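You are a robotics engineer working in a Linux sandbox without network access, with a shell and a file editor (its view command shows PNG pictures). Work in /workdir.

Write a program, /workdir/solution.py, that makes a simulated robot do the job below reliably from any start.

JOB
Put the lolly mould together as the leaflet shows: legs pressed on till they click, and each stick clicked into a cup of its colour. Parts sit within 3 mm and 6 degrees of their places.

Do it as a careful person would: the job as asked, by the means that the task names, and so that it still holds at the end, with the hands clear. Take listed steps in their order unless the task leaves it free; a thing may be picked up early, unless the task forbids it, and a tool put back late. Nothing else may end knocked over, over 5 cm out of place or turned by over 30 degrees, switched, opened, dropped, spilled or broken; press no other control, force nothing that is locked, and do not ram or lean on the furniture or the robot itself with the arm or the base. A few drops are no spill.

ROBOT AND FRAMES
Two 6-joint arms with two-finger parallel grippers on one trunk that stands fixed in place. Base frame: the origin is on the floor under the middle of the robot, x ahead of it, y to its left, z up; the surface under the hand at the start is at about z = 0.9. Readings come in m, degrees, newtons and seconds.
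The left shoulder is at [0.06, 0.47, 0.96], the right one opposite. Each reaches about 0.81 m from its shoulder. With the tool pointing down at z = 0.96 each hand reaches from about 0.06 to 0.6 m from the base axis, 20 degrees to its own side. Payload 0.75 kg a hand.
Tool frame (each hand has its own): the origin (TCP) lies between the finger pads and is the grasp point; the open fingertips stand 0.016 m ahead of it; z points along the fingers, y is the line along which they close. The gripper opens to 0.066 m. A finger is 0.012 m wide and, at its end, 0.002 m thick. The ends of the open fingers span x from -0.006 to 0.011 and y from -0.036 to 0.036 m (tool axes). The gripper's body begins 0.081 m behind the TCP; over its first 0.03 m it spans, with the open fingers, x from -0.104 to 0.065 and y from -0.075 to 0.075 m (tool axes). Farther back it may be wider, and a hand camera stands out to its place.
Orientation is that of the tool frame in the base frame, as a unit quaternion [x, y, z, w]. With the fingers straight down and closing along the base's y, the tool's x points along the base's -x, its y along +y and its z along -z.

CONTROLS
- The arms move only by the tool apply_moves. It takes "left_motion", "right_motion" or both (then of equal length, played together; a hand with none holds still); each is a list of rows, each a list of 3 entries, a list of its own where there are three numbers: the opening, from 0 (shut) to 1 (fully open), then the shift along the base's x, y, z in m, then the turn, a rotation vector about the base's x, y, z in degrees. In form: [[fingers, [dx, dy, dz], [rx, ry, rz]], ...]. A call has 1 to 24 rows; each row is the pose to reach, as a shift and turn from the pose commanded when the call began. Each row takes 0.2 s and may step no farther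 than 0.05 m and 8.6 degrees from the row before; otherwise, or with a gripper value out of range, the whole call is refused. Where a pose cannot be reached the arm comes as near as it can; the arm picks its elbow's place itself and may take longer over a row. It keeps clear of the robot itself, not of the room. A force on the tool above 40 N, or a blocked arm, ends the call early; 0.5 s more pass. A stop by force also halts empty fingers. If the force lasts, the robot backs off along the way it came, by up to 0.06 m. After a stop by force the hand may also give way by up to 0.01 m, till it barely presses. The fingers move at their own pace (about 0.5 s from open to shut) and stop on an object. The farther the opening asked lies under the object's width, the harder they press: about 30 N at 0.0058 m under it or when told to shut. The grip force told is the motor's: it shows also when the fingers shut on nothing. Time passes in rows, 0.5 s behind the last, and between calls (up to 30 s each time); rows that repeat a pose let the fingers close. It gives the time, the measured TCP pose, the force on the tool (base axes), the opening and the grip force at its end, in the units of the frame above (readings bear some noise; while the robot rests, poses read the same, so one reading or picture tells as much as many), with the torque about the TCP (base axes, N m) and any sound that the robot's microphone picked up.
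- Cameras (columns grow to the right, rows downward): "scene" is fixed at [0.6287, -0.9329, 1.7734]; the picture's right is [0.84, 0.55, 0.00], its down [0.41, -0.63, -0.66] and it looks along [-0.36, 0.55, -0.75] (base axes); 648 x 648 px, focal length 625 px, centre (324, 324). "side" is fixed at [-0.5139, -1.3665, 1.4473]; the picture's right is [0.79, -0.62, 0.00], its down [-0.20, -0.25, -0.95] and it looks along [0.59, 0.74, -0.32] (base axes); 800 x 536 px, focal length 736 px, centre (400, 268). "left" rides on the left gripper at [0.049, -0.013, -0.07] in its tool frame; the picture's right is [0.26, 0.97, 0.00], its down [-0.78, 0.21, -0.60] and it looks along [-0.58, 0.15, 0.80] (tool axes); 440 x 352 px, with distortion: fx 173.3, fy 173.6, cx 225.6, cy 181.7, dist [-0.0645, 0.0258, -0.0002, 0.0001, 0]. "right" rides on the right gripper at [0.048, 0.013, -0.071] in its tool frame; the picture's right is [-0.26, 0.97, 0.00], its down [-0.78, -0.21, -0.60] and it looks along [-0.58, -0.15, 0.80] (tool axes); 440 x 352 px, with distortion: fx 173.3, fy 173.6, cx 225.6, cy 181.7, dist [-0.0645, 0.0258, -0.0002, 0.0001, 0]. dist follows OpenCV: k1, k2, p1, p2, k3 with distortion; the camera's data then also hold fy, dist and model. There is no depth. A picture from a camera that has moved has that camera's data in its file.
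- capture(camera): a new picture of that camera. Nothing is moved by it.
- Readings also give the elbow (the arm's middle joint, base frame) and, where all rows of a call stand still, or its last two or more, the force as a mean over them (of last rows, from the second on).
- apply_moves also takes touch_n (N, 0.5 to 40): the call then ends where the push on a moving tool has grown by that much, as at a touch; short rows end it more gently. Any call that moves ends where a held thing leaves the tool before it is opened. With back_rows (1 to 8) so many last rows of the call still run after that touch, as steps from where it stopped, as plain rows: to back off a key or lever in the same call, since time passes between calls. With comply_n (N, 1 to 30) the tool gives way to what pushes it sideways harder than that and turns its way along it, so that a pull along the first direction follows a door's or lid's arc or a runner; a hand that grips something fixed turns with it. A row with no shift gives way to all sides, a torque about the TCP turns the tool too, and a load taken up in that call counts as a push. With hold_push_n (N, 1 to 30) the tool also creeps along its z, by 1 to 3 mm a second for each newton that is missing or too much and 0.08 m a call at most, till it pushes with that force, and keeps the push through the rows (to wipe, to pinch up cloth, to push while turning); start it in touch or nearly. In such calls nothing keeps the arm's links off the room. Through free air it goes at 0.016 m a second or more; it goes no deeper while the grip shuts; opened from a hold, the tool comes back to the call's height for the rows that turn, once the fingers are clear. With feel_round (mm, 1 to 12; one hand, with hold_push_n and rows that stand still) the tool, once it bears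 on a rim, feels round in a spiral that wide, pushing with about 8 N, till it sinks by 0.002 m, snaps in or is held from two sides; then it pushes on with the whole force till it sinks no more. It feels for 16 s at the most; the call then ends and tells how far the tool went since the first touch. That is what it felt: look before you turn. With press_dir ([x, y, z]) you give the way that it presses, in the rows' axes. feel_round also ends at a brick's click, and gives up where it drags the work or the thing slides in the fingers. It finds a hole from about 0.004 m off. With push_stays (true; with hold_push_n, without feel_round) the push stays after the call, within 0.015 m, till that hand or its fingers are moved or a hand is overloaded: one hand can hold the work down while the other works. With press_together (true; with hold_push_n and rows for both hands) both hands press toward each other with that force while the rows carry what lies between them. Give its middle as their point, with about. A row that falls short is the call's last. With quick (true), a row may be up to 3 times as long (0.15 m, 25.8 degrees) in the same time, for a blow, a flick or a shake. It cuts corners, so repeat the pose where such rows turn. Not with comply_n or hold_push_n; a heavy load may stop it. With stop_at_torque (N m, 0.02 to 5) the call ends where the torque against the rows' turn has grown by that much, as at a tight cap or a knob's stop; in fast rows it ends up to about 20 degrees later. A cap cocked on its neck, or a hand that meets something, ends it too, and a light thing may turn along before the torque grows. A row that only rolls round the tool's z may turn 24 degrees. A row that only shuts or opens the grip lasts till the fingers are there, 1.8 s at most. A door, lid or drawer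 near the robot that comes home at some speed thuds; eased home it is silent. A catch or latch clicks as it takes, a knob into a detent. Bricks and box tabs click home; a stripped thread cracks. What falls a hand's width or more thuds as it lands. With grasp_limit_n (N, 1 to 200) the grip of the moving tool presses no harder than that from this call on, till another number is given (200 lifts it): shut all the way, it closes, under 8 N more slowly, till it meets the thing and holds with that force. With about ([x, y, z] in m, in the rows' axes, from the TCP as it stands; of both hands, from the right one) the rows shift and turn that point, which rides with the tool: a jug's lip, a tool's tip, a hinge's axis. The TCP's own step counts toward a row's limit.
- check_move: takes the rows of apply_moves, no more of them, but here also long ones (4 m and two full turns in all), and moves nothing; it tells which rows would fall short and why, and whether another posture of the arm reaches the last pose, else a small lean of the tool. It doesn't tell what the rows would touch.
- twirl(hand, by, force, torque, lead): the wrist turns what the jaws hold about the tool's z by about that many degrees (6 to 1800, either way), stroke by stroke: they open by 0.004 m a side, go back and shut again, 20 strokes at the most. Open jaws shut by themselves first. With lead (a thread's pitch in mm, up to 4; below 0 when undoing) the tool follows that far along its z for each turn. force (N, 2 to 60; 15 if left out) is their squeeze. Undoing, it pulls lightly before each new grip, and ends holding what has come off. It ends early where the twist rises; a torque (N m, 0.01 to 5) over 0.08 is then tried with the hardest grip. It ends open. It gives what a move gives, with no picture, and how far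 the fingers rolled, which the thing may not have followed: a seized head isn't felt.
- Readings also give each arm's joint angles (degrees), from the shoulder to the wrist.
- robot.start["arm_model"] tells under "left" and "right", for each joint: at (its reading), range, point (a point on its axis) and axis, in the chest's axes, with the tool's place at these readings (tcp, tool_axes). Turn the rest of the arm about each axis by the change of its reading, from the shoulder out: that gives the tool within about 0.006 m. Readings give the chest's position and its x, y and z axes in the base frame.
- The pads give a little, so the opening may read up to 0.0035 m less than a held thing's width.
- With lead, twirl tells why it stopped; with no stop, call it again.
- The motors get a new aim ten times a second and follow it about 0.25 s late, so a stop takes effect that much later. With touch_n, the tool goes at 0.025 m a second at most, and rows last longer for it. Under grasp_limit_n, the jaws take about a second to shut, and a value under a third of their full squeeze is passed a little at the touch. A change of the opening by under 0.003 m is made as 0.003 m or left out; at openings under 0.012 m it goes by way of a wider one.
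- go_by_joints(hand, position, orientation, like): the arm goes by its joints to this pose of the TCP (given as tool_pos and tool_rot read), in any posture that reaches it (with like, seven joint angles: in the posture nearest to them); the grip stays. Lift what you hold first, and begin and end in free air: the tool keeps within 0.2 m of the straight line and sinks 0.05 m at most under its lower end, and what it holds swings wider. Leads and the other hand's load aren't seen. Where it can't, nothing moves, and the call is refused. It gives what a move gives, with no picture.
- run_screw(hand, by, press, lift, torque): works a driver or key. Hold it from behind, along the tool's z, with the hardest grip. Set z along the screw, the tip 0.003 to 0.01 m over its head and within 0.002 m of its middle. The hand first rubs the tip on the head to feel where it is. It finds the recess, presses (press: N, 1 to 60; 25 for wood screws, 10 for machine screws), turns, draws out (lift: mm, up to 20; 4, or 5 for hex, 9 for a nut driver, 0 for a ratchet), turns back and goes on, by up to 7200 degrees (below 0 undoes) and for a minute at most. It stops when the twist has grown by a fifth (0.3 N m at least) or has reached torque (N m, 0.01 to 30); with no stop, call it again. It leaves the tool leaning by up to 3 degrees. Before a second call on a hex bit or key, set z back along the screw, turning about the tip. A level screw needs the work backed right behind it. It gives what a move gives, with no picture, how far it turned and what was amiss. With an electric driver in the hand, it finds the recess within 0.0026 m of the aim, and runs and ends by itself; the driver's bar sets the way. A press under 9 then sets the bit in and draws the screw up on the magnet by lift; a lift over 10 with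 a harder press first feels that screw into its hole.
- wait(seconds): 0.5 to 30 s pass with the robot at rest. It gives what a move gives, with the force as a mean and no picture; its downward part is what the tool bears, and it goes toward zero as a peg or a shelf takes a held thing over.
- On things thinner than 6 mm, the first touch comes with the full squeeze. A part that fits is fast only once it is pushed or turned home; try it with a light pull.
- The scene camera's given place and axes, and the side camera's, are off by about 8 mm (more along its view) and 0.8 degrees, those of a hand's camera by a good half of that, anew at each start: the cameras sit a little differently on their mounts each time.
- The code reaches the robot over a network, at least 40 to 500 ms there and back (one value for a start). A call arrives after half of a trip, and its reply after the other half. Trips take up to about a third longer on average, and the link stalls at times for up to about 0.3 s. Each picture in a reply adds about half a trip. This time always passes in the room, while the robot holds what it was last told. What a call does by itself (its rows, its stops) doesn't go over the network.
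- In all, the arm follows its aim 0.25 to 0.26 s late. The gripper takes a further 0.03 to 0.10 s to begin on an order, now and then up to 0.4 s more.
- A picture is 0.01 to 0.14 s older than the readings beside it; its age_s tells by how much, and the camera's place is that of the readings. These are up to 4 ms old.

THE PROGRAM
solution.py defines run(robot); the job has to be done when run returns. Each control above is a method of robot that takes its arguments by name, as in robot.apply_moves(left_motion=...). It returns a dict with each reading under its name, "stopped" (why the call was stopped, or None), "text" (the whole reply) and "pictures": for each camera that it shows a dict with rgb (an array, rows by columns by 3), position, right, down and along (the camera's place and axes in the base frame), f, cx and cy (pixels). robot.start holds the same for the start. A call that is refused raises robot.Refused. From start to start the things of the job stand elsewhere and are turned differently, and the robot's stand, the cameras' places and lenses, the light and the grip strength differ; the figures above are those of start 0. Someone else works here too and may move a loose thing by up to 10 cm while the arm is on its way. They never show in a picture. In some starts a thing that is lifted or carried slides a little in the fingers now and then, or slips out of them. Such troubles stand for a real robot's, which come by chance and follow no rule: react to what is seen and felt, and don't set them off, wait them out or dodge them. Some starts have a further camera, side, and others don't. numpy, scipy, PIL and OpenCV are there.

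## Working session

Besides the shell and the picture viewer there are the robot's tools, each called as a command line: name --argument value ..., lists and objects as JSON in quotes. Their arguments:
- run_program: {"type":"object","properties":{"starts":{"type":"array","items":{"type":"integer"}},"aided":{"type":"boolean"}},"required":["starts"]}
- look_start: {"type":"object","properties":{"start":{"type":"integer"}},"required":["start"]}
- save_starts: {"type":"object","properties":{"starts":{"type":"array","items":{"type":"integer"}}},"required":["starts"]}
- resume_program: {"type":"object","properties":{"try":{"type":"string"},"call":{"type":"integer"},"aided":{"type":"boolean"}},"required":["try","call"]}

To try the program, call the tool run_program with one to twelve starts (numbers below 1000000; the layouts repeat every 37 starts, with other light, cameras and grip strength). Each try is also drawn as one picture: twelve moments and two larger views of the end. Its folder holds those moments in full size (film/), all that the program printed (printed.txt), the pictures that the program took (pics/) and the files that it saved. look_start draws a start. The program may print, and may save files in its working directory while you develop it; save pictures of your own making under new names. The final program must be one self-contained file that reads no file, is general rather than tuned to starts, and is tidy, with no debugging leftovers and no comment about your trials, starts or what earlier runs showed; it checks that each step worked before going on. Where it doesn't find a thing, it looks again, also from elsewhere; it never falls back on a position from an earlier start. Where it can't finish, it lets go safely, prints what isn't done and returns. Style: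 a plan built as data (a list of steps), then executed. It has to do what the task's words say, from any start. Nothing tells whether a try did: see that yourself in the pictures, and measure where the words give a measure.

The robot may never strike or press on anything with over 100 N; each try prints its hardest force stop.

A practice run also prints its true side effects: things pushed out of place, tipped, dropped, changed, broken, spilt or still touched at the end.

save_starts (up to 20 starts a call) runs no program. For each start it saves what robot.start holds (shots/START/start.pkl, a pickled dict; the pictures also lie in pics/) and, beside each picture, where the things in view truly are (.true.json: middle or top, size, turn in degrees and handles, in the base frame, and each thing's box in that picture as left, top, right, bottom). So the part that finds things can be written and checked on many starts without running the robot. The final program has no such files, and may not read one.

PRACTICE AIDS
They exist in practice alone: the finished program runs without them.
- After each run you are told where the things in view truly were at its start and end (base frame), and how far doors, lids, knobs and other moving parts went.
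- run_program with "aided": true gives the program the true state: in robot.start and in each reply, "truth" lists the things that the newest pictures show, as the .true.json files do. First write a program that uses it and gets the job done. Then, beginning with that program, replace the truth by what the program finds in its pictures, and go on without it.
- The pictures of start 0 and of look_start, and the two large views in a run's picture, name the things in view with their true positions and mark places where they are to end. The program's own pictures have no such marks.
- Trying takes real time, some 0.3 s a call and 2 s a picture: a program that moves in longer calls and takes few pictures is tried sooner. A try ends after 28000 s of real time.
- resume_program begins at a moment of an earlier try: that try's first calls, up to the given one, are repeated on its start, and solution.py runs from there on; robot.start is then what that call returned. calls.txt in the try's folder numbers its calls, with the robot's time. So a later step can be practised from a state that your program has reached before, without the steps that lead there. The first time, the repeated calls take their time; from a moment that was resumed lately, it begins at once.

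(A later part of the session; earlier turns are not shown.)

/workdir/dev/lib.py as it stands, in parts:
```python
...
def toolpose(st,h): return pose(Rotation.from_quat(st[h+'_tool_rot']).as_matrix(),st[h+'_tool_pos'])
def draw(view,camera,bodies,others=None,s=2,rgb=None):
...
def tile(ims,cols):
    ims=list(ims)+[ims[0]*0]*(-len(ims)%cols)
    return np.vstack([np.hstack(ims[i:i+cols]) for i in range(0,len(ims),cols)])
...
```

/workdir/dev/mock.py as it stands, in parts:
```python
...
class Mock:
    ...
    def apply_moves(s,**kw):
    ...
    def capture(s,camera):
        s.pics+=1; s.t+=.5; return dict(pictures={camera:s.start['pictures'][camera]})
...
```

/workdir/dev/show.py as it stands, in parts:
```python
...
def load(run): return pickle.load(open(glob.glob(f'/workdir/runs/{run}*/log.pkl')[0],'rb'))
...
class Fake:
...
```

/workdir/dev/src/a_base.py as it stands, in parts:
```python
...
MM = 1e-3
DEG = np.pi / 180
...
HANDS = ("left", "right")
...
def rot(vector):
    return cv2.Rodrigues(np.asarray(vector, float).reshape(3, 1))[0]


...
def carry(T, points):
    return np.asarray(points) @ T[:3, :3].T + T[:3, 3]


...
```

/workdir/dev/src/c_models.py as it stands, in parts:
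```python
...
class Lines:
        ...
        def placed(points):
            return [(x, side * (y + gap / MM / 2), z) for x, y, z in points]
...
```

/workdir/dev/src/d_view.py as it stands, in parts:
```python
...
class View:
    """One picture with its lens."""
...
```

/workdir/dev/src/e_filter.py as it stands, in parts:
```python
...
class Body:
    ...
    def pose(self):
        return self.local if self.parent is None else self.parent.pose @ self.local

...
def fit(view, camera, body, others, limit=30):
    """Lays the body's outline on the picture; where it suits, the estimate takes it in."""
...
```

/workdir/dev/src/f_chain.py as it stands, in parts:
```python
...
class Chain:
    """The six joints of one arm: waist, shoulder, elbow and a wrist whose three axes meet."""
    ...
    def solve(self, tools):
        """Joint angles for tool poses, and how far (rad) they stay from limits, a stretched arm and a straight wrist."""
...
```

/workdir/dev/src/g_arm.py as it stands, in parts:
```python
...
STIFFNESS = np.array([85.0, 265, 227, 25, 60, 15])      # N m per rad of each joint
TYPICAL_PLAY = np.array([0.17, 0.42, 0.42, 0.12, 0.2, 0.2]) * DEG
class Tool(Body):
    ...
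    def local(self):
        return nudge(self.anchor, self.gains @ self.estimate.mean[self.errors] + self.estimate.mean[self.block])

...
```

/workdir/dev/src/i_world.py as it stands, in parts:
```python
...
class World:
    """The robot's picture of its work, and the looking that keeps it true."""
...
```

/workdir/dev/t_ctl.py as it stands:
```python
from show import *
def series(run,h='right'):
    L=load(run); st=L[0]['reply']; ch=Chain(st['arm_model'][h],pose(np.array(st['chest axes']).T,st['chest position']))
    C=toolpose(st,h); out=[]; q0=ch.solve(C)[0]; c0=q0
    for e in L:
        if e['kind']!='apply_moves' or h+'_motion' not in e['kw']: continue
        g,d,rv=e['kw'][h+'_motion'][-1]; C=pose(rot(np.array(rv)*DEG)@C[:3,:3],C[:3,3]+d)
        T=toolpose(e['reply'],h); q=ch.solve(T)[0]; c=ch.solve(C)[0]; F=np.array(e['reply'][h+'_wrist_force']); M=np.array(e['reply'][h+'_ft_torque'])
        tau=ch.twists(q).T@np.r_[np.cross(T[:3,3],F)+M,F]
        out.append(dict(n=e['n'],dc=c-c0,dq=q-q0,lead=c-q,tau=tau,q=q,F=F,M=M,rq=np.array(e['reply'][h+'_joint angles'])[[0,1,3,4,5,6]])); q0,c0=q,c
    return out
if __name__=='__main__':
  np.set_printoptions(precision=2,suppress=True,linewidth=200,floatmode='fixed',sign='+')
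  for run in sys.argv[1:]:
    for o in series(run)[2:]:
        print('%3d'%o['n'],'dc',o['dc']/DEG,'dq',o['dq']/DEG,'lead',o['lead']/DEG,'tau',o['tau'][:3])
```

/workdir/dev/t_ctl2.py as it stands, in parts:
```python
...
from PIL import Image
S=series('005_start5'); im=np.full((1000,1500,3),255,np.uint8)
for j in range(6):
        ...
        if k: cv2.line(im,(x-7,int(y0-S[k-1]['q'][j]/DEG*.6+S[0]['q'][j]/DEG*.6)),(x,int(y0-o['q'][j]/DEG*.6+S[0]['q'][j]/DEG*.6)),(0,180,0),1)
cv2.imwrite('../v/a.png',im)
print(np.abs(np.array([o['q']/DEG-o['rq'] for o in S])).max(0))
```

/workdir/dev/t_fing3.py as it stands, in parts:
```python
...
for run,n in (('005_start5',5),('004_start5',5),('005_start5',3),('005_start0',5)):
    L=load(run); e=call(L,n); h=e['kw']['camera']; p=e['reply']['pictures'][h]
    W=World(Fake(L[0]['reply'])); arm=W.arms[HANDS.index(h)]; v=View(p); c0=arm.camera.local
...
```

```bash
cd /workdir/dev; cat > t_ctl3.py <<'E'
from t_ctl import *
S=series('005_start5'); SL=series('005_start5','left')
for name,X in (('r',S),('l',SL)):
  print(name,len(X))
  for j in range(6):
    X2=X[3:]
    y=np.array([o['dc'][j]-o['dq'][j] for o in X2[1:]])/DEG; dt=np.array([b['tau'][j]-a['tau'][j] for a,b in zip(X2,X2[1:])])
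    small=np.array([np.abs(o['dq']).max()<8*DEG for o in X2[1:]])
    k=np.sum(y[small]*dt[small])/np.sum(dt[small]**2)
    print(j,'K %.0f'%(1/k/DEG),'sd y small %.2f res %.2f | big %.2f res %.2f'%(y[small].std(),(y-k*dt)[small].std(),y[~small].std(),(y-k*dt)[~small].std()))
im=np.full((1000,1500,3),255,np.uint8)
for j in range(6):
  for col,X in enumerate((S,SL)):
    x0=375+750*col; y0=85+j*165; cv2.line(im,(x0-370,y0),(x0+370,y0),(0,0,0),1); cv2.line(im,(x0,y0-80),(x0,y0+80),(0,0,0),1)
    sc=[20,10,15,100,100,200][j]; cv2.putText(im,'j%d +-%.2f'%(j,80/sc),(x0-370,y0-60),0,.6,(0,0,0),1)
    for o in X:
        x=np.arcsinh(o['dq'][j]/DEG/.2)*55
        cv2.circle(im,(int(x0+x),int(y0-o['tau'][j]*sc)),2,(200,0,0),-1)
cv2.imwrite('../v/a.png',im)
E
python3 t_ctl3.py
```

```text
r 216
0 K -1098 sd y small 0.24 res 0.24 | big 0.37 res 0.37
1 K -281 sd y small 0.86 res 0.73 | big 0.93 res 0.88
2 K -293 sd y small 0.69 res 0.35 | big 1.53 res 1.19
3 K -92 sd y small 0.48 res 0.42 | big 0.88 res 0.87
4 K -2194 sd y small 0.41 res 0.41 | big 1.34 res 1.34
5 K -25 sd y small 0.44 res 0.40 | big 0.81 res 0.82
l 140
0 K -395 sd y small 0.23 res 0.21 | big 0.52 res 0.51
1 K -239 sd y small 0.70 res 0.59 | big 0.60 res 0.55
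2 K -349 sd y small 0.53 res 0.40 | big 0.79 res 0.75
3 K -894 sd y small 0.36 res 0.36 | big 1.44 res 1.44
4 K 4382 sd y small 0.34 res 0.34 | big 0.72 res 0.72
5 K -29 sd y small 0.42 res 0.40 | big 1.57 res 1.57
```

View /workdir/v/a.png

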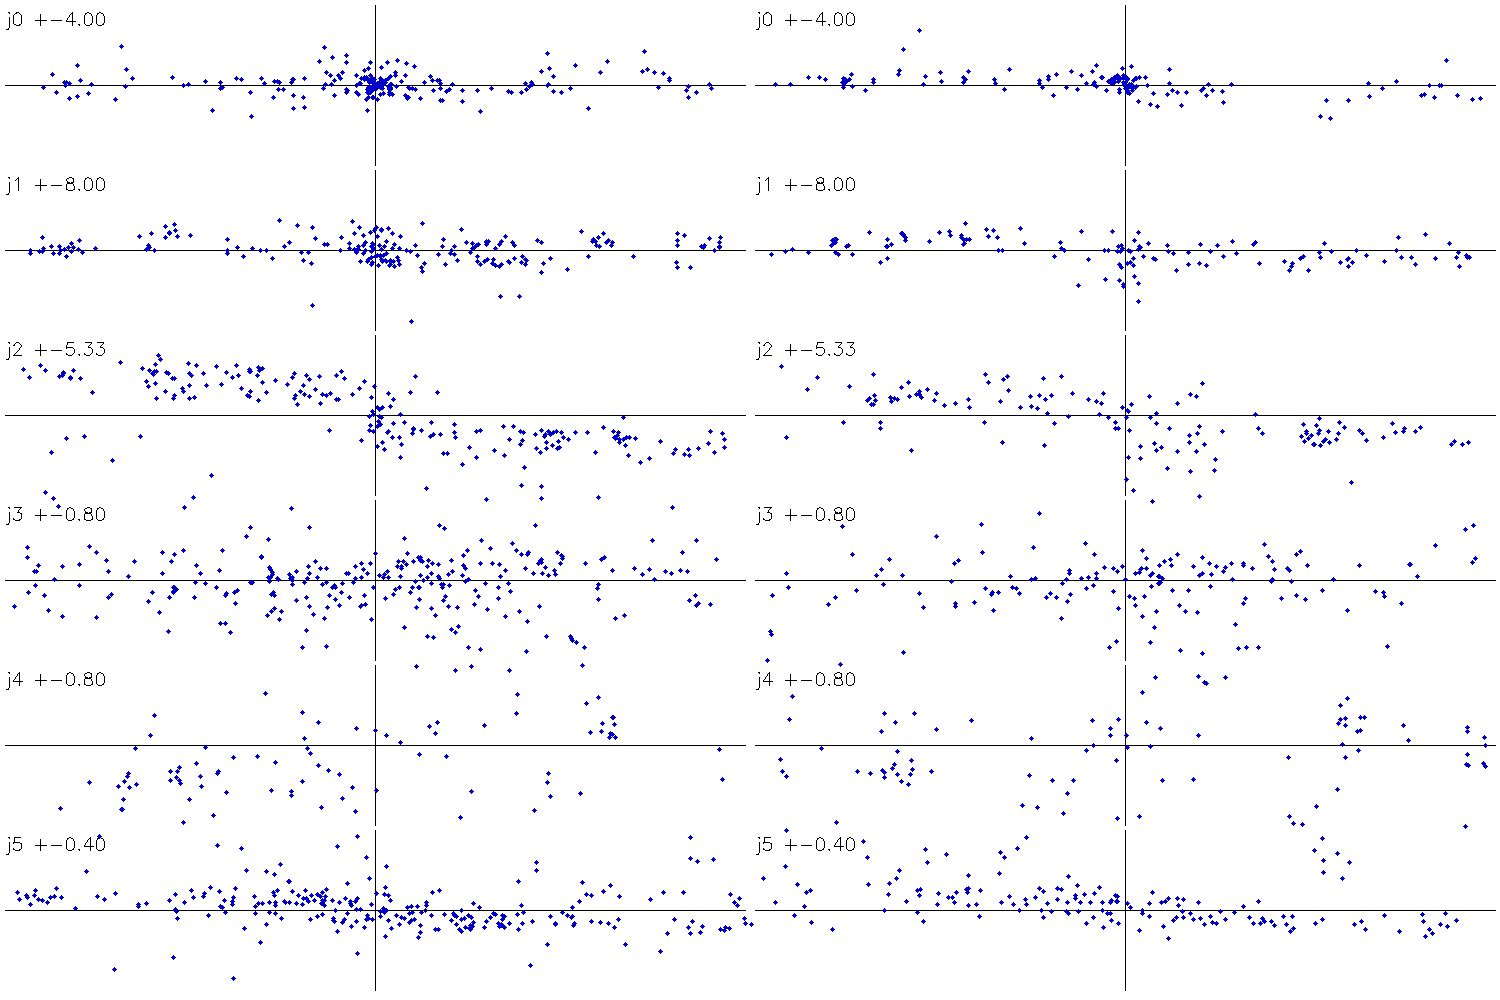

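```bash
cd /workdir/dev; cat > t_ctl3.py <<'E'
from t_ctl import *
np.set_printoptions(precision=3,suppress=True,linewidth=200)
for run,h in (('005_start5','right'),('005_start5','left'),('005_start0','right')):
  X=series(run,h)[3:]; st=load(run)[0]['reply']; ch=Chain(st['arm_model'][h],pose(np.array(st['chest axes']).T,st['chest position']))
  for o in X:
    P,A,T=ch.placed(o['q']); o['f']=np.array([np.cross(A,T[:3,3]-P)@o['F'],np.cross(A,P[4]-P)@o['F'],A@o['M']]).T
  print(run,h,len(X))
  for j in range(6):
    y=np.array([o['dc'][j]-o['dq'][j] for o in X[1:]])/DEG; D=np.array([b['f'][j]-a['f'][j] for a,b in zip(X,X[1:])])
    small=np.array([np.abs(o['dq']).max()<8*DEG for o in X[1:]])&(np.abs(y)<3)
    w=small*1.0
    for it in range(5):
        k=np.linalg.lstsq(D*w[:,None],y*w,rcond=1e-3)[0]; r=y-D@k; w=small/np.sqrt(1+(r/.2)**2)
    print(j,'coef',k,'mad y %.2f res %.2f'%(np.median(np.abs(y[small])),np.median(np.abs(r[small]))))
E
python3 t_ctl3.py
```

```text
005_start5 right 213
0 coef [ 0.132 -0.416  0.33 ] mad y 0.14 res 0.14
1 coef [ 0.083 -0.469  0.76 ] mad y 0.27 res 0.17
2 coef [-0.17  -0.063 -0.256] mad y 0.38 res 0.26
3 coef [-0.19   0.    -1.098] mad y 0.22 res 0.20
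4 coef [-0.004  0.    -0.556] mad y 0.24 res 0.26
5 coef [-24.965 -43.152  -2.067] mad y 0.27 res 0.26
005_start5 left 137
0 coef [-0.09  -0.081  0.037] mad y 0.09 res 0.11
1 coef [ 0.137 -0.499  0.36 ] mad y 0.27 res 0.24
2 coef [-0.133 -0.093 -0.129] mad y 0.33 res 0.24
3 coef [-0.013 -0.    -0.654] mad y 0.20 res 0.21
4 coef [ 0.014  0.    -0.246] mad y 0.21 res 0.19
5 coef [-118.387 -601.558   -1.096] mad y 0.28 res 0.25
005_start0 right 141
0 coef [-0.186  0.145  0.081] mad y 0.11 res 0.10
1 coef [ 0.076 -0.476  0.181] mad y 0.33 res 0.17
2 coef [-0.23   0.029 -0.44 ] mad y 0.36 res 0.20
3 coef [ -0.276 -93.138  -0.969] mad y 0.19 res 0.17
4 coef [ 0.014  0.    -0.328] mad y 0.21 res 0.21
5 coef [-60.732 133.486  -2.472] mad y 0.21 res 0.19
```

```bash
cd /workdir; sed -n 17,83p runs/005_start5/trace.txt | cut -c1-200; sed -n 50,64p runs/005_start5/calls.txt | cut -c1-150
```

```text
   7    20 FETCH leg at 146 mm real 41
   7    20  take right leg lean 32 w 18 [354.4  79.7 906. ]
  10    28    watch r kit 0.95/65/1.9 bar 0.88/42/0.5 stand 0.86/29/1.3 leg 0.89/80/2.2 err [-1.1  0.6  0.2] [ 3.6  0.5 -4.7] 
  11    30    glide r miss [-1.1  0.1  0.7] [-0.1 -0.4  0. ] F [-5.2 -9.5 -2.2]
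  12    30    watch r kit 0.98/61/0.8 bar 0.94/48/1.1 stand 1.00/17/0.7 leg 0.94/80/1.7 err [-1.1  0.7  0.3] [ 4.1  0.1 -4.2] 
  13    33    glide r miss [ 1.2 -2.6 -0. ] [ 0.   0.4 -0.1] F [ -5.5 -10.8  -2.2]
  14    34    glide r miss [ 1.6  1.6 -0. ] [ 0.2 -0.4  0.1] F [-2.  -5.2  0.3]
  15    36    grip r gap 16.5 F [ 1.2 -0.5  1.7]
  16    38    glide r miss [-0.5 -0.3 -0.3] [-0.4  0.1  0.2] F [ -6.3 -11.4  -3.4]
  16    38 SEAT leg at 146 mm
  18    43    watch r stand 0.92/63/1.3 leg 0.83/102/1.5 err [0.5 1.5 0.9] [ 2.2 -0.5  0.3]  held [-1.6 -0.2  1. ] [ 1.  -3.4 -2.8]
  18    43    astray 4.5 [ 4.2  0.7 42.4]
  19    46    glide r miss [-1.1 -0.9  2. ] [-0.1 -0.1  0.1] F [0.8 1.4 4.3]
  20    46    watch r stand 0.98/65/0.7 leg 0.75/102/0.5 err [0.4 1.4 0.8] [ 2.1 -0.3 -0.3]  held [-1.6  0.1  1. ] [ 0.8 -3.4 -2.6]
  20    46    astray 1.5 [-1.4 -0.5 21.5]
  21    48    glide r miss [ 0.3 -0.8 -1.2] [-0.  -0.1 -0.7] F [-2.1 -0.6  1.2]
  21    48    astray 0.9 [ 0.4 -0.8 17.8]
  22    49    glide r miss [0.1 0.5 0.9] [0.1 0.2 0.3] F [ 0.7 -0.4  3.3]
  23    49    watch r stand 0.98/66/0.4 leg 0.83/102/0.5 err [0.4 1.3 0.9] [ 2.1 -0.6 -0.4]  held [-1.6  0.1  1. ] [ 0.7 -3.4 -2.6]
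  24    52    REPLY None ['heard: snap']
  24    52    press (25,) F [ 5.4 -0.8 18.7] pos [ 415.3 -307.4  981. ]
  25    52    watch r stand 0.94/72/3.2 leg 0.61/102/0.3 err [0.5 1.2 0.6] [ 0.6 -0.  -1.6]  held [-1.6  0.2  1. ] [ 0.6 -3.5 -2.5]
  26    55    press (0,) F [2.3 2.1 0.6] pos [ 415.3 -306.8  981.4]
  27    57    grip r gap 32.1 F [ 0.7 -0.3 -0.2]
  28    59    glide r miss [-0.6  0.5 -1.4] [-0.2  0.2  0.4] F [ 0.4 -0.3 -3.6]
  29    59    watch r stand 0.97/76/1.3 leg 0.89/80/1.2 err [0.4 1.  0.4] [ 0.8 -0.9 -1.8] 
  29    59 FETCH leg at -146 mm real 131
  29    59  take left leg lean 32 w 18 [351.4 461.5 906. ]
  31    63    watch l bar 1.00/131/1.1 kit 0.95/97/2.4 leg 0.90/78/1.6 err [-0.7 -0.7  2. ] [ 0.1  2.2 -0.9] 
  32    66    glide l miss [-1.2  0.4 -1.4] [-0.1  0.7  0.1] F [ 0.9 -1.7  2.5]
  33    68    grip l gap 16.5 F [ 0.  -0.5  5.4]
  34    69    glide l miss [1.  0.5 0. ] [-0.1 -0.5  0.1] F [ 0.2  0.9 -3.9]
  34    69  set down [329.7  25.9 900.1]
  37    77    watch l kit 0.99/67/0.8 stand 0.51/39/0.5! bar 0.00/6/0.0! leg 0.82/91/0.6 err [-0.6 -0.3  1.8] [-1.2 -2.  -0.9]  held [ 0.2 -1.7 -0.1] [-1.  -0.   0.1]
  37    77    astray 1.8 [-0.5 -1.6 32.4]
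  38    80    glide l miss [-1.3  1.7  2.9] [-0.2 -0.3  0. ] F [1.  0.  2.9]
  39    81    glide l miss [-0.4 -1.8  0.4] [0.1 0.4 0.1] F [-4.4  5.2 -1.4]
  40    83    glide l miss [ 0.3 -2.  -0.1] [-0.3 -0.1 -0.1] F [ 3.6 -7.7  2.2]
  41    84    glide l miss [-0.5  0.2  0.2] [-0.1 -0.1  0. ] F [ 3.4 -6.3  1. ]
  42    86    grip l gap 31.7 F [-0.5  1.  -0.7]
  43    88    glide l miss [ 0.4  0.6 -3.7] [ 0.7  0.5 -0.1] F [ 3.3 -6.1 -1.3]
  43    88  take right leg lean 32 w 18 [329.7  25.9 900.1]
  46    96    watch r stand 0.82/78/3.2 kit 0.98/42/2.3 bar 0.00/10/0.0! leg 0.84/80/1.1 err [0.2 0.9 0.8] [ 5.5  1.2 -5.7] 
  47    98    glide r miss [ 1.2 -0.  -0.5] [-0.1  0.1  0.2] F [ 0.7 -0.2 -2.6]
  48    98    watch r stand 0.79/76/1.2 kit 0.96/48/0.9 bar 0.00/11/0.0! leg 0.87/78/0.7 err [0.3 1.1 0.7] [ 5.2  1.5 -5.6] 
  49   100    glide r miss [-0.4 -1.8  1.5] [ 0.1 -0.3  0. ] F [-4.1 -7.4 -1.9]
  50   102    grip r gap 16.7 F [-4.  -7.2  0.8]
  51   104    glide r miss [ 0.1  0.6 -7.8] [-0.7  0.6 -0. ] F [ 0.9  0.7 -4.2]
  51   104 SEAT leg at -146 mm
  53   107    watch r bar 1.00/187/0.8 kit 0.97/158/1.8 stand 0.85/61/4.4 leg 0.90/100/1.6 err [-0.2  1.5  0.7] [ 2.1 -2.6 -4.2]  held [-2.8  0.1  1.8] [-0.9 -3.6  0.7]
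  53   107    astray 6.9 [ 6.1  1.3 47.4]
  54   110    glide r miss [-3.5  1.   0.1] [ 0.2 -0.2  0.4] F [0.8 0.3 2.8]
  55   110    watch r bar 0.98/170/0.8 kit 0.97/132/1.0 stand 0.91/55/1.1 leg 0.88/100/0.3 err [-0.1  1.5  0.9] [ 2.8 -3.4 -3.4]  held [-2.9  0.3  1.8] [-1.1 -3.7  0.8]
  55   110    astray 3.1 [-3.   0.6 18.6]
  56   112    glide r miss [-0.7 -1.  -1.8] [-0.3  0.2  0.3] F [-2.4 -4.9 -0.7]
  56   112    astray 1.7 [-1.  -1.4 17.1]
  57   113    glide r miss [ 1.   0.  -0.2] [-0.2  0.2 -0.2] F [-4.9 -7.9 -2.2]
  57   113    astray 0.9 [ 0.8 -0.3 18.8]
  58   115    glide r miss [3.6 2.8 8.9] [ 1.4 -1.5 -0.3] F [ 5.3  5.1 10.3]
  59   115    watch r bar 1.00/131/1.1 kit 0.96/129/0.8 stand 0.84/61/0.7 leg 0.29/100/1.0! err [0.  1.5 0.8] [ 2.5 -3.4 -3.1]  held [-2.9  0.3  1.8] [-1.1 -3.7  0.8]
  60   118    press (25,) F [ 3.8  5.2 24.2] pos [417.4 -11.5 994.5]
  61   118    watch r bar 1.00/128/1.5 kit 0.98/125/1.1 stand 0.89/57/0.7 leg 0.60/100/1.2 err [0.1 1.3 1. ] [ 2.5 -3.3 -3.1]  held [-2.7 -0.2  1.7] [-0.6 -3.5  0.4]
  62   121    press (0,) F [-4.5 -4.5 -0.5] pos [416.6 -11.5 994.4]
  63   123    grip r gap 31.7 F [2.5 2.  1.5]
  64   125    glide r miss [ 1.7  1.  -4.6] [-0.1  0.2 -0.3] F [6.3 7.6 1.1]
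  65   125    watch r bar 0.99/195/0.6 kit 1.00/134/1.1 stand 0.82/60/0.6 leg 0.31/80/2.8! err [-0.   1.5  0.8] [ 2.2 -3.  -3.1] 
  65   125 FETCH bar at 0 mm real 276
50 102.4 s apply_moves
51 104.3 s apply_moves
52 106.9 s apply_moves
53 107.3 s capture
54 109.6 s apply_moves
55 109.9 s capture
56 111.8 s apply_moves
57 113.0 s apply_moves
58 114.9 s apply_moves
59 115.2 s capture
60 117.8 s apply_moves
61 118.1 s capture
62 120.9 s apply_moves
63 122.8 s apply_moves
64 124.7 s apply_moves
```

```bash
cd /workdir; cat > solution.py <<'E'
import numpy as np, time
def show(r):
    print([l for l in r['text'].split('\n') if not l.startswith(('left','chest','right_joint','right_elb'))], r['stopped'])
def leg(robot):
    r=robot.capture(camera='right'); print([(t['name'],t['centre'],t['tilt'],t['yaw']) for t in r['truth'] if 'leg' in t['name'] or 'stand' in t['name']])
def run(robot):
    t=time.time(); leg(robot)
    show(robot.apply_moves(right_motion=[[0,[0,0,-.003],[0,0,0]]]*2))
    r=robot.apply_moves(right_motion=[[0,[0,0,0],[0,0,0]]]*12,hold_push_n=24,feel_round=5,press_dir=[0,0,-1]); show(r); leg(robot)
    print(time.time()-t)
E
```

```text
(no output)
```

resume_program --try "005_start5" --call 57 --aided true

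```text
start 5: the program ran to its end; ended at 134 s after 4 calls; force stops 0; side effects: lolly leg is still touched; picture: runs/006_start5/film.png
truly, at the start (base frame, m): mould stand middle [0.416, -0.168, 0.908], turned -90.0 degrees; holder bar middle [0.356, 0.27, 0.919], turned -90.0 degrees; lolly cup middle [0.477, 0.3, 0.943], turned -90.0 degrees; lolly cup middle [0.477, 0.12, 0.943], turned -90.0 degrees; lolly cup middle [0.477, 0.42, 0.943], turned -90.0 degrees; lolly cup middle [0.477, 0.24, 0.943], turned -90.0 degrees; lolly cup middle [0.477, 0.36, 0.943], turned -90.0 degrees; lolly cup middle [0.299, 0.084, 0.939], turned -3.0 degrees; stand leg middle [0.353, 0.461, 0.955], turned -90.0 degrees; stand leg middle [0.353, 0.079, 0.955], turned -90.0 degrees; lolly stick middle [0.417, 0.18, 0.951], turned -90.0 degrees; lolly stick middle [0.417, 0.36, 0.951], turned -90.0 degrees; lolly stick middle [0.417, 0.24, 0.951], turned -90.0 degrees; lolly stick middle [0.417, 0.42, 0.951], turned -90.0 degrees; lolly stick middle [0.321, -0.074, 0.92], turned 133.0 degrees; lolly stick middle [0.417, 0.3, 0.951], turned -90.0 degrees
truly, at the end (base frame, m): mould stand middle [0.413, -0.166, 0.908], turned -91.0 degrees; holder bar middle [0.356, 0.27, 0.919], turned -90.0 degrees; lolly cup middle [0.477, 0.3, 0.943], turned -90.0 degrees; lolly cup middle [0.477, 0.12, 0.943], turned -90.0 degrees; lolly cup middle [0.477, 0.42, 0.943], turned -90.0 degrees; lolly cup middle [0.477, 0.24, 0.943], turned -90.0 degrees; lolly cup middle [0.477, 0.36, 0.943], turned -90.0 degrees; lolly cup middle [0.299, 0.084, 0.939], turned -3.0 degrees; stand leg middle [0.423, -0.014, 0.966], turned 180.0 degrees; stand leg middle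 [0.411, -0.312, 0.953], turned 179.0 degrees; lolly stick middle [0.417, 0.18, 0.951], turned -90.0 degrees; lolly stick middle [0.417, 0.36, 0.951], turned -90.0 degrees; lolly stick middle [0.417, 0.24, 0.951], turned -90.0 degrees; lolly stick middle [0.417, 0.42, 0.951], turned -90.0 degrees; lolly stick middle [0.321, -0.074, 0.92], turned 133.0 degrees; lolly stick middle [0.417, 0.3, 0.951], turned -90.0 degrees
[('mould stand', [0.413, -0.165, 0.908], 0, -91.0), ('stand leg', [0.419, -0.019, 0.97], 0, -166.0), ('stand leg', [0.411, -0.311, 0.953], 0, 179.0)]
['time_s: 114.8', 'right_tool_pos: [0.4183, -0.0098, 1.0]', 'right_tool_rot: [-0.373, 0.879, 0.083, 0.284]', 'right_wrist_force: [-0.5, -0.2, 1.7]', 'right_ft_torque: [-0.08, 0.06, 0.04]', 'right_finger_gap: 0.0167', 'right_gripper_force: 24.9', "right joints allow a turn about the tool's z of: [160.0, -190.0]"] None
['time_s: 132.9', 'right_tool_pos: [0.4205, -0.0067, 0.9929]', 'right_tool_rot: [-0.365, 0.874, 0.093, 0.306]', 'right_wrist_force: [0.2, -0.8, 9.5]', 'right_mean force: [1.36, 2.32, 9.97]', 'right_ft_torque: [-0.04, 0.09, 0.06]', 'right_finger_gap: 0.0165', 'right_gripper_force: 24.8', "right joints allow a turn about the tool's z of: [150.0, -190.0]", 'the right tool went since the first touch: [0.0005, 0.0001, -0.0028]'] None
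[('mould stand', [0.413, -0.166, 0.908], 0, -91.0), ('stand leg', [0.423, -0.014, 0.966], 6, 180.0), ('stand leg', [0.411, -0.312, 0.953], 0, 179.0)]
32.448715925216675
```

```bash
cd /workdir/dev; python3 show.py 005_start5 18 20 53 55 s=1.7
```

```text
(no output)
```

View /workdir/v/a.png

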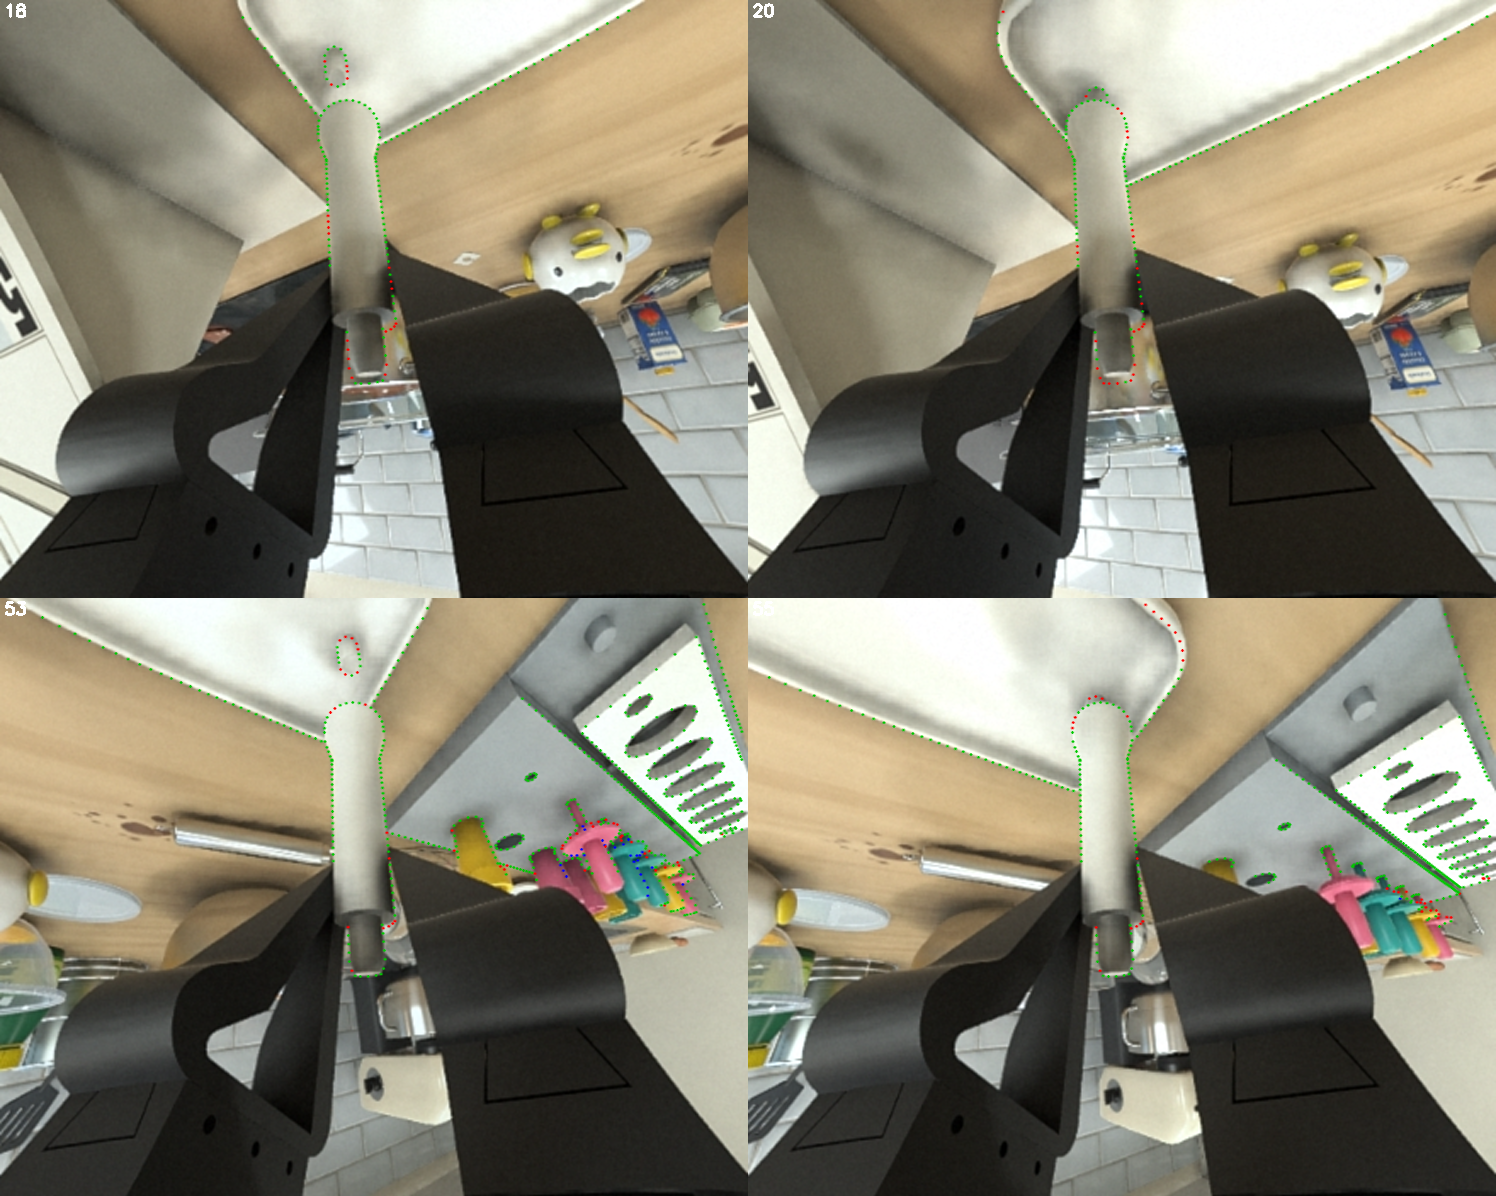

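```bash
cd /workdir/dev; cat > t_ctl4.py <<'E'
from show import *
from scipy.optimize import least_squares
np.set_printoptions(precision=2,suppress=True,linewidth=200)
def data(run,h):
    L=load(run); st=L[0]['reply']; ch=Chain(st['arm_model'][h],pose(np.array(st['chest axes']).T,st['chest position']))
    C=toolpose(st,h); out=[]; q0=ch.solve(C)[0]; held=False
    for e in L:
        if e['kind']!='apply_moves' or h+'_motion' not in e['kw']: continue
        if e['reply']['stopped']: break
        Cs=np.array([pose(rot(np.array(rv)*DEG)@C[:3,:3],C[:3,3]+d) for g,d,rv in e['kw'][h+'_motion']]); C=Cs[-1]
        T=toolpose(e['reply'],h); q=ch.solve(T)[0]; F=np.array(e['reply'][h+'_wrist_force']); M=np.array(e['reply'][h+'_ft_torque'])
        P,A,_=ch.placed(q); lev=lambda p: np.cross(A,p-P)[:,2]
        levs=np.array([lev(P[2])*[1,1,0,0,0,0],lev(P[4])*[1,1,1,0,0,0],lev(carry(T,[0,0,-.12])),lev(carry(T,[0.1,0,-.12]))-lev(carry(T,[0,0,-.12]))])
        out.append(dict(n=e['n'],Cs=Cs,q=q,q0=q0,F=F,M=M,levs=levs,T=T,A=A,P=P)); q0=q
    return ch,out
if __name__=='__main__':
  im=np.full((1000,1600,3),255,np.uint8)
  for col,(run,h) in enumerate((('005_start5','right'),('005_start5','left'),('005_start0','right'),('005_start0','left'))):
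    ch,X=data(run,h); X=[o for o in X if abs(o['F'][2])<6]
    def signs(o):
        c=ch.solve(o['Cs'])[0]; s=np.zeros(6)
        for j in range(6):
            d=c[-1,j]-c[:,j]; k=np.flatnonzero(np.abs(d)>1.8*DEG)
            if len(k) and (d[k[-1]:]*np.sign(d[k[-1]])>-.02*DEG).all(): s[j]=np.sign(d[k[-1]])
        return s
    S=np.array([signs(o) for o in X]); Cl=np.array([o['Cs'][-1] for o in X]); Q=np.array([o['q'] for o in X]); Lv=np.array([o['levs'] for o in X])
    def parts(p):
        C=Cl@pose(rot(p[:3]*DEG)); C[:,:3,3]+=p[3:6]*MM; lead=(ch.solve(C)[0]-Q)/DEG
        g=np.einsum('k,nkj->nj',p[6:10],Lv)*9.81; sag=g/STIFFNESS/DEG
        gl=np.abs(np.einsum('k,nkj->nj',[.8,.5,1.0,0],Lv))*9.81
        return lead,sag,p[10:16]+p[16:22]*gl,gl
    def res(p):
        lead,sag,play,_=parts(p); return np.r_[(lead-sag-S*play)[S!=0],p[:3]*.05,p[3:6]*.01,p[16:22]*.3]
    r=least_squares(res,np.zeros(22),loss='soft_l1',f_scale=.15); p=r.x; lead,sag,play,gl=parts(p); R=lead-sag-S*play
    print(run,h,'E',p[:6],'m',p[6:10],'\n play',p[10:16],'per Nm',p[16:22],'mean play',play.mean(0),'\n n',(S!=0).sum(0),'rms',np.array([R[S[:,j]!=0,j].std() for j in range(6)]))
    for j in range(6):
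        x0=200+400*col; y0=85+j*165; cv2.line(im,(x0-190,y0),(x0+190,y0),(0,0,0),1)
        for k in range(len(X)):
            x=(Q[k,j]-Q[:,j].mean())/np.ptp(Q[:,j])*300
            cv2.circle(im,(int(x0+x),int(y0-(lead-sag)[k,j]*60)),2,{1:(200,0,0),-1:(0,0,220),0:(170,170,170)}[S[k,j]],-1)
  cv2.imwrite('../v/a.png',im)
E
python3 t_ctl4.py
```

```text
005_start5 right E [-1.33 -0.79  0.1  -0.46 -0.89 10.61] m [ 0.43  0.49  0.44 -0.11] 
 play [ 0.19  0.14 -0.12 -0.02  0.09  0.29] per Nm [-0.    0.07  0.14  0.38  0.12 -0.  ] mean play [0.19 0.66 0.53 0.05 0.13 0.29] 
 n [30 68 91 51 94 50] rms [0.13 0.23 0.32 0.19 0.25 0.21]
005_start5 left E [ 0.85 -0.71 -0.09 -0.09  0.48  6.6 ] m [0.62 0.63 0.29 0.  ] 
 play [0.26 0.08 0.58 0.17 0.14 0.34] per Nm [-0.    0.08 -0.04 -0.06 -0.08 -0.  ] mean play [0.26 0.6  0.4  0.16 0.11 0.34] 
 n [32 63 66 30 81 47] rms [0.17 0.16 0.27 0.18 0.24 0.27]
005_start0 right E [-1.19 -0.72  0.04 -0.19 -1.04  9.53] m [0.41 0.6  0.41 0.04] 
 play [0.18 0.07 0.15 0.15 0.1  0.26] per Nm [-0.    0.08  0.07 -0.13  0.12 -0.  ] mean play [0.18 0.62 0.47 0.14 0.14 0.26] 
 n [22 48 67 21 75 31] rms [0.12 0.15 0.23 0.12 0.22 0.27]
005_start0 left E [ 1.16 -0.56 -0.05 -0.45  0.61  7.67] m [ 0.58  0.63  0.19 -0.1 ] 
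 play [0.2  0.16 0.48 0.01 0.11 0.22] per Nm [-0.    0.07  0.03  0.06  0.18 -0.  ] mean play [0.2  0.64 0.62 0.01 0.16 0.22] 
 n [19 32 37 17 43 22] rms [0.12 0.12 0.23 0.09 0.2  0.18]
```

View /workdir/v/a.png

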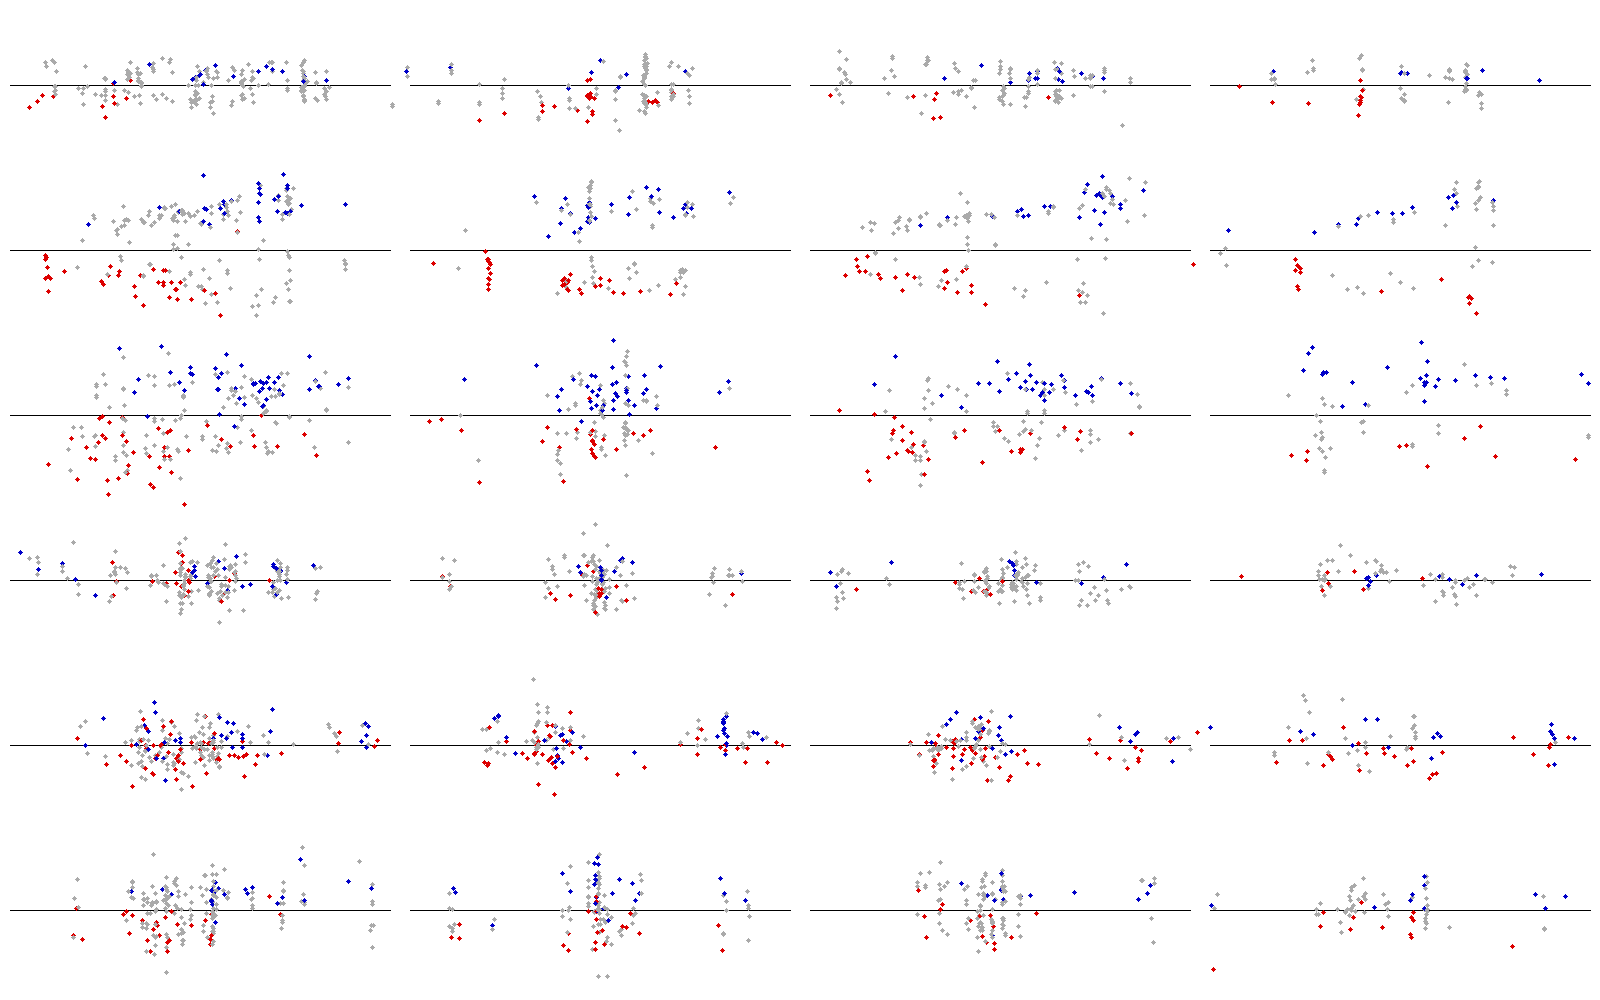

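```bash
cd /workdir/dev; cat > t_ctl5.py <<'E'
from t_ctl4 import *
for run,h in (('005_start5','right'),('005_start0','right'),('005_start5','left')):
    ch,X=data(run,h); X=[o for o in X if abs(o['F'][2])<6]
    Cl=np.array([o['Cs'][-1] for o in X]); Q=np.array([o['q'] for o in X]); Lv=np.array([o['levs'] for o in X])
    Js=np.array([np.vstack([np.cross(o['A'],o['T'][:3,3]-o['P']).T,o['A'].T]) for o in X]); W=np.array([np.r_[o['F'],o['M']] for o in X])
    for mode in ('full','pinv','damped'):
        def parts(p):
            C=Cl@pose(rot(p[:3]*DEG)); C[:,:3,3]+=p[3:6]*MM; lead=(ch.solve(C)[0]-Q)
            sag=np.einsum('k,nkj->nj',p[6:10],Lv)*9.81
            tau=-(lead*STIFFNESS*np.exp(p[10:16])-sag)
            if mode=='full': w=np.linalg.solve(Js.transpose(0,2,1),tau[...,None])[...,0]
            elif mode=='pinv':
                F=np.einsum('nij,nj->ni',np.linalg.pinv(Js[:,:3].transpose(0,2,1)),tau); w=np.hstack([F,np.einsum('nij,nj->ni',np.linalg.pinv(Js[:,3:,3:].transpose(0,2,1)),tau[:,3:])])
            else: w=np.linalg.solve(Js@Js.transpose(0,2,1)+np.diag(np.exp(p[[16]*3+[17]*3])),Js@tau[...,None])[...,0]
            return w
        res=lambda p: np.r_[((parts(p)-W)/[1,1,1,.08,.08,.08]).ravel(),p[10:16]*3,p[16:]*.01]
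        r=least_squares(res,np.r_[np.zeros(16),-5,-3],loss='soft_l1'); p=r.x
        print(run,h,mode,'sd',W.std(0),'res',(parts(p)-W).std(0),'K',STIFFNESS*np.exp(p[10:16]),'m',p[6:10],p[16:])
E
python3 t_ctl5.py
```

```text
005_start5 right full sd [4.43 5.86 2.85 0.08 0.07 0.06] res [4.21 5.52 2.68 0.11 0.08 0.06] K [6.75 5.65 6.8  0.54 0.88 2.91] m [-0.02  0.08 -0.03  0.  ] [-4.98 -2.99]
005_start5 right pinv sd [4.43 5.86 2.85 0.08 0.07 0.06] res [2.42 3.07 2.26 0.08 0.07 0.06] K [ 32.02 131.91 192.81   1.46   8.9    4.59] m [-0.5   0.57  0.03 -0.01] [0. 0.]
005_start5 right damped sd [4.43 5.86 2.85 0.08 0.07 0.06] res [2.13 2.49 2.12 0.08 0.07 0.05] K [ 32.6  128.31 229.4  153.25 211.3  198.58] m [-0.31 -0.25  0.68 -0.39] [-12.4    3.02]
005_start0 right full sd [4.15 5.31 2.6  0.08 0.09 0.07] res [3.87 4.87 2.35 0.11 0.09 0.06] K [6.58 4.23 9.89 2.51 0.96 3.49] m [-0.08  0.18 -0.14  0.07] [-4.97 -2.98]
005_start0 right pinv sd [4.15 5.31 2.6  0.08 0.09 0.07] res [2.39 2.58 2.15 0.08 0.08 0.06] K [ 48.52 113.21 222.85   6.12   9.53   5.78] m [-0.1   0.26  0.03 -0.08] [-0.  0.]
005_start0 right damped sd [4.15 5.31 2.6  0.08 0.09 0.07] res [1.98 2.11 2.24 0.08 0.07 0.05] K [ 62.15 130.39 265.36  95.44 190.34 156.38] m [ 0.17 -0.24  0.43 -0.64] [-13.5    2.74]
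005_start5 left full sd [3.26 3.35 2.88 0.09 0.09 0.07] res [3.02 3.08 2.67 0.11 0.1  0.07] K [ 4.5   9.48 10.09  0.96  3.62  1.37] m [-0.01  0.06  0.01 -0.04] [0. 0.]
005_start5 left pinv sd [3.26 3.35 2.88 0.09 0.09 0.07] res [2.27 1.86 1.97 0.09 0.08 0.07] K [ 64.78 118.15 137.89   2.22   9.92   2.81] m [-0.06  0.41 -0.01 -0.03] [-0. -0.]
005_start5 left damped sd [3.26 3.35 2.88 0.09 0.09 0.07] res [2.23 1.83 1.9  0.09 0.09 0.06] K [ 64.06 117.78 144.5   71.54  76.67 105.57] m [-0.06 -0.28  0.69  0.23] [-11.74   2.72]
```

```bash
cd /workdir/dev; cat > t_ctl6.py <<'E'
from t_ctl4 import *
D=[]
for run,h in (('005_start5','right'),('005_start0','right'),('005_start5','left'),('005_start0','left')):
    ch,X=data(run,h); prev=None
    for o in X:
        C=o['Cs']@pose(rot(np.array([-1.25*(1 if h=='right' else -.8),-.7,0])*DEG)); C[:,:3,3]+=[0,0,.009]; o['c']=ch.solve(C)[0]/DEG
        o['load']=np.einsum('k,kj->j',[.55,.55,.4,0],o['levs'])*9.81
        o['J']=np.cross(o['A'],carry(o['T'],[0,0,.03])-o['P']).T*DEG/MM
    D.append(X)
def sim(j,base,per,alpha,sagk,jump,detail=False):
    out=[]
    for X in D:
        z=0
        for a,o in zip(X,X[1:]):
            c=np.r_[a['c'][-1,j],o['c'][:,j]]; load=np.linspace(a['load'][j],o['load'][j],len(c)); c=c-sagk*load/STIFFNESS[j]/DEG; play=base+per*np.abs(load); dq=0
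            for k in range(1,len(c)):
                z+=c[k]-c[k-1]
                if abs(z)>play[k]: n=np.sign(z)*(play[k]-jump); dq+=z-n; z=n
            e=(o['q'][j]-a['q'][j])/DEG-dq; z=np.clip(z-(1-alpha)*e,-play[-1],play[-1])
            size=np.abs(o['q']-a['q']).max()/DEG; free=abs(o['F'][2])<6 and abs(a['F'][2])<6
            out.append((e,size if free else -1))
    return np.array(out)
from scipy.optimize import minimize
for j in range(6):
    def cost(p):
        o=sim(j,*p); m=(o[:,1]>0)&(o[:,1]<12); return np.abs(o[m,0]).mean()
    old=[TYPICAL_PLAY[j]/DEG,0,1,0,0]
    r=minimize(cost,[.15,.12 if j in(1,2) else .01,.6,1,.02],method='Nelder-Mead',options=dict(maxfev=250,initial_simplex=np.array([.15,.12 if j in(1,2) else .01,.6,1,.02])+np.vstack([np.zeros(5),np.diag([.08,.04,-.4,-.4,.05])])))
    def rep(p):
        o=sim(j,*p); return np.array([np.abs(o[(o[:,1]>a)&(o[:,1]<b),0]).mean() for a,b in((0.05,2),(2,12),(12,999))])
    print(j,'old',rep(old),'new',rep(r.x),r.x)
E
time python3 t_ctl6.py
```

```text
0 old [0.07 0.12 0.16] new [0.06 0.09 0.18] [0.29 0.03 0.42 1.47 0.02]
1 old [0.14 0.29 0.46] new [0.09 0.15 0.24] [0.17 0.12 0.4  0.71 0.03]
2 old [0.18 0.29 0.44] new [0.18 0.25 0.38] [0.15 0.15 0.48 1.52 0.09]
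3 old [0.19 0.23 0.27] new [0.18 0.2  0.22] [ 0.17 -0.02  0.44  0.52  0.07]
4 old [0.24 0.31 0.31] new [0.21 0.23 0.27] [ 0.28 -0.01  0.21 -0.05  0.17]
5 old [0.19 0.27 0.3 ] new [0.18 0.23 0.28] [ 0.39 -0.07  0.4   1.57  0.11]
real	0m38.821s
user	0m38.652s
sys	0m0.360s
```

```bash
cd /workdir/dev; cat t_fing3.py; cat > t_fing4.py <<'E'
from show import *
ims=[]
for run in ('005_start5','005_start0'):
    L=load(run)
    for h in HANDS:
        P=[L[0]['reply']['pictures'][h]]+[e['reply']['pictures'][h] for e in L if e['kind']=='capture' and e['kw']['camera']==h and e['reply'][h+'_finger_gap']>.064][:1]
        W=World(Fake(L[0]['reply'])); arm=W.arms[HANDS.index(h)]
        p=dict(P[0]); p['rgb']=np.max([q['rgb'] for q in P],0); v=View(p); f=fit(v,arm.camera,arm.tool,[])
        print(run,h,len(P),f.score,f.count,f.surprise,arm.estimate.mean[arm.camera.block]/np.r_[[DEG]*3,[MM]*3],arm.camera.local[:3,3]/MM)
        ims.append(draw(v,arm.camera,[arm.tool],[arm.tool],s=1.7,rgb=p['rgb']))
cv2.imwrite('../v/a.png',tile(ims,2))
E
python3 t_fing4.py
```

```text
from show import *
ims=[]
for run,n in (('005_start5',5),('004_start5',5),('005_start5',3),('005_start0',5)):
    L=load(run); e=call(L,n); h=e['kw']['camera']; p=e['reply']['pictures'][h]
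    W=World(Fake(L[0]['reply'])); arm=W.arms[HANDS.index(h)]; v=View(p); c0=arm.camera.local
    f=fit(v,arm.camera,arm.tool,[]); print(run,h,f.score,f.count,f.surprise,(arm.camera.local-c0)[:3,3]/MM,rotvec(inverse(c0)@arm.camera.local)/DEG)
    ims.append(draw(v,arm.camera,[arm.tool],s=1.6,rgb=p['rgb'])[200:])
cv2.imwrite('../v/a.png',tile(ims,2))Traceback (most recent call last):
  File "/workdir/dev/t_fing4.py", line 6, in <module>
    P=[L[0]['reply']['pictures'][h]]+[e['reply']['pictures'][h] for e in L if e['kind']=='capture' and e['kw']['camera']==h and e['reply'][h+'_finger_gap']>.064][:1]
                                                                                                                                ~~~~~~~~~~^^^^^^^^^^^^^^^^^
KeyError: 'left_finger_gap'
```

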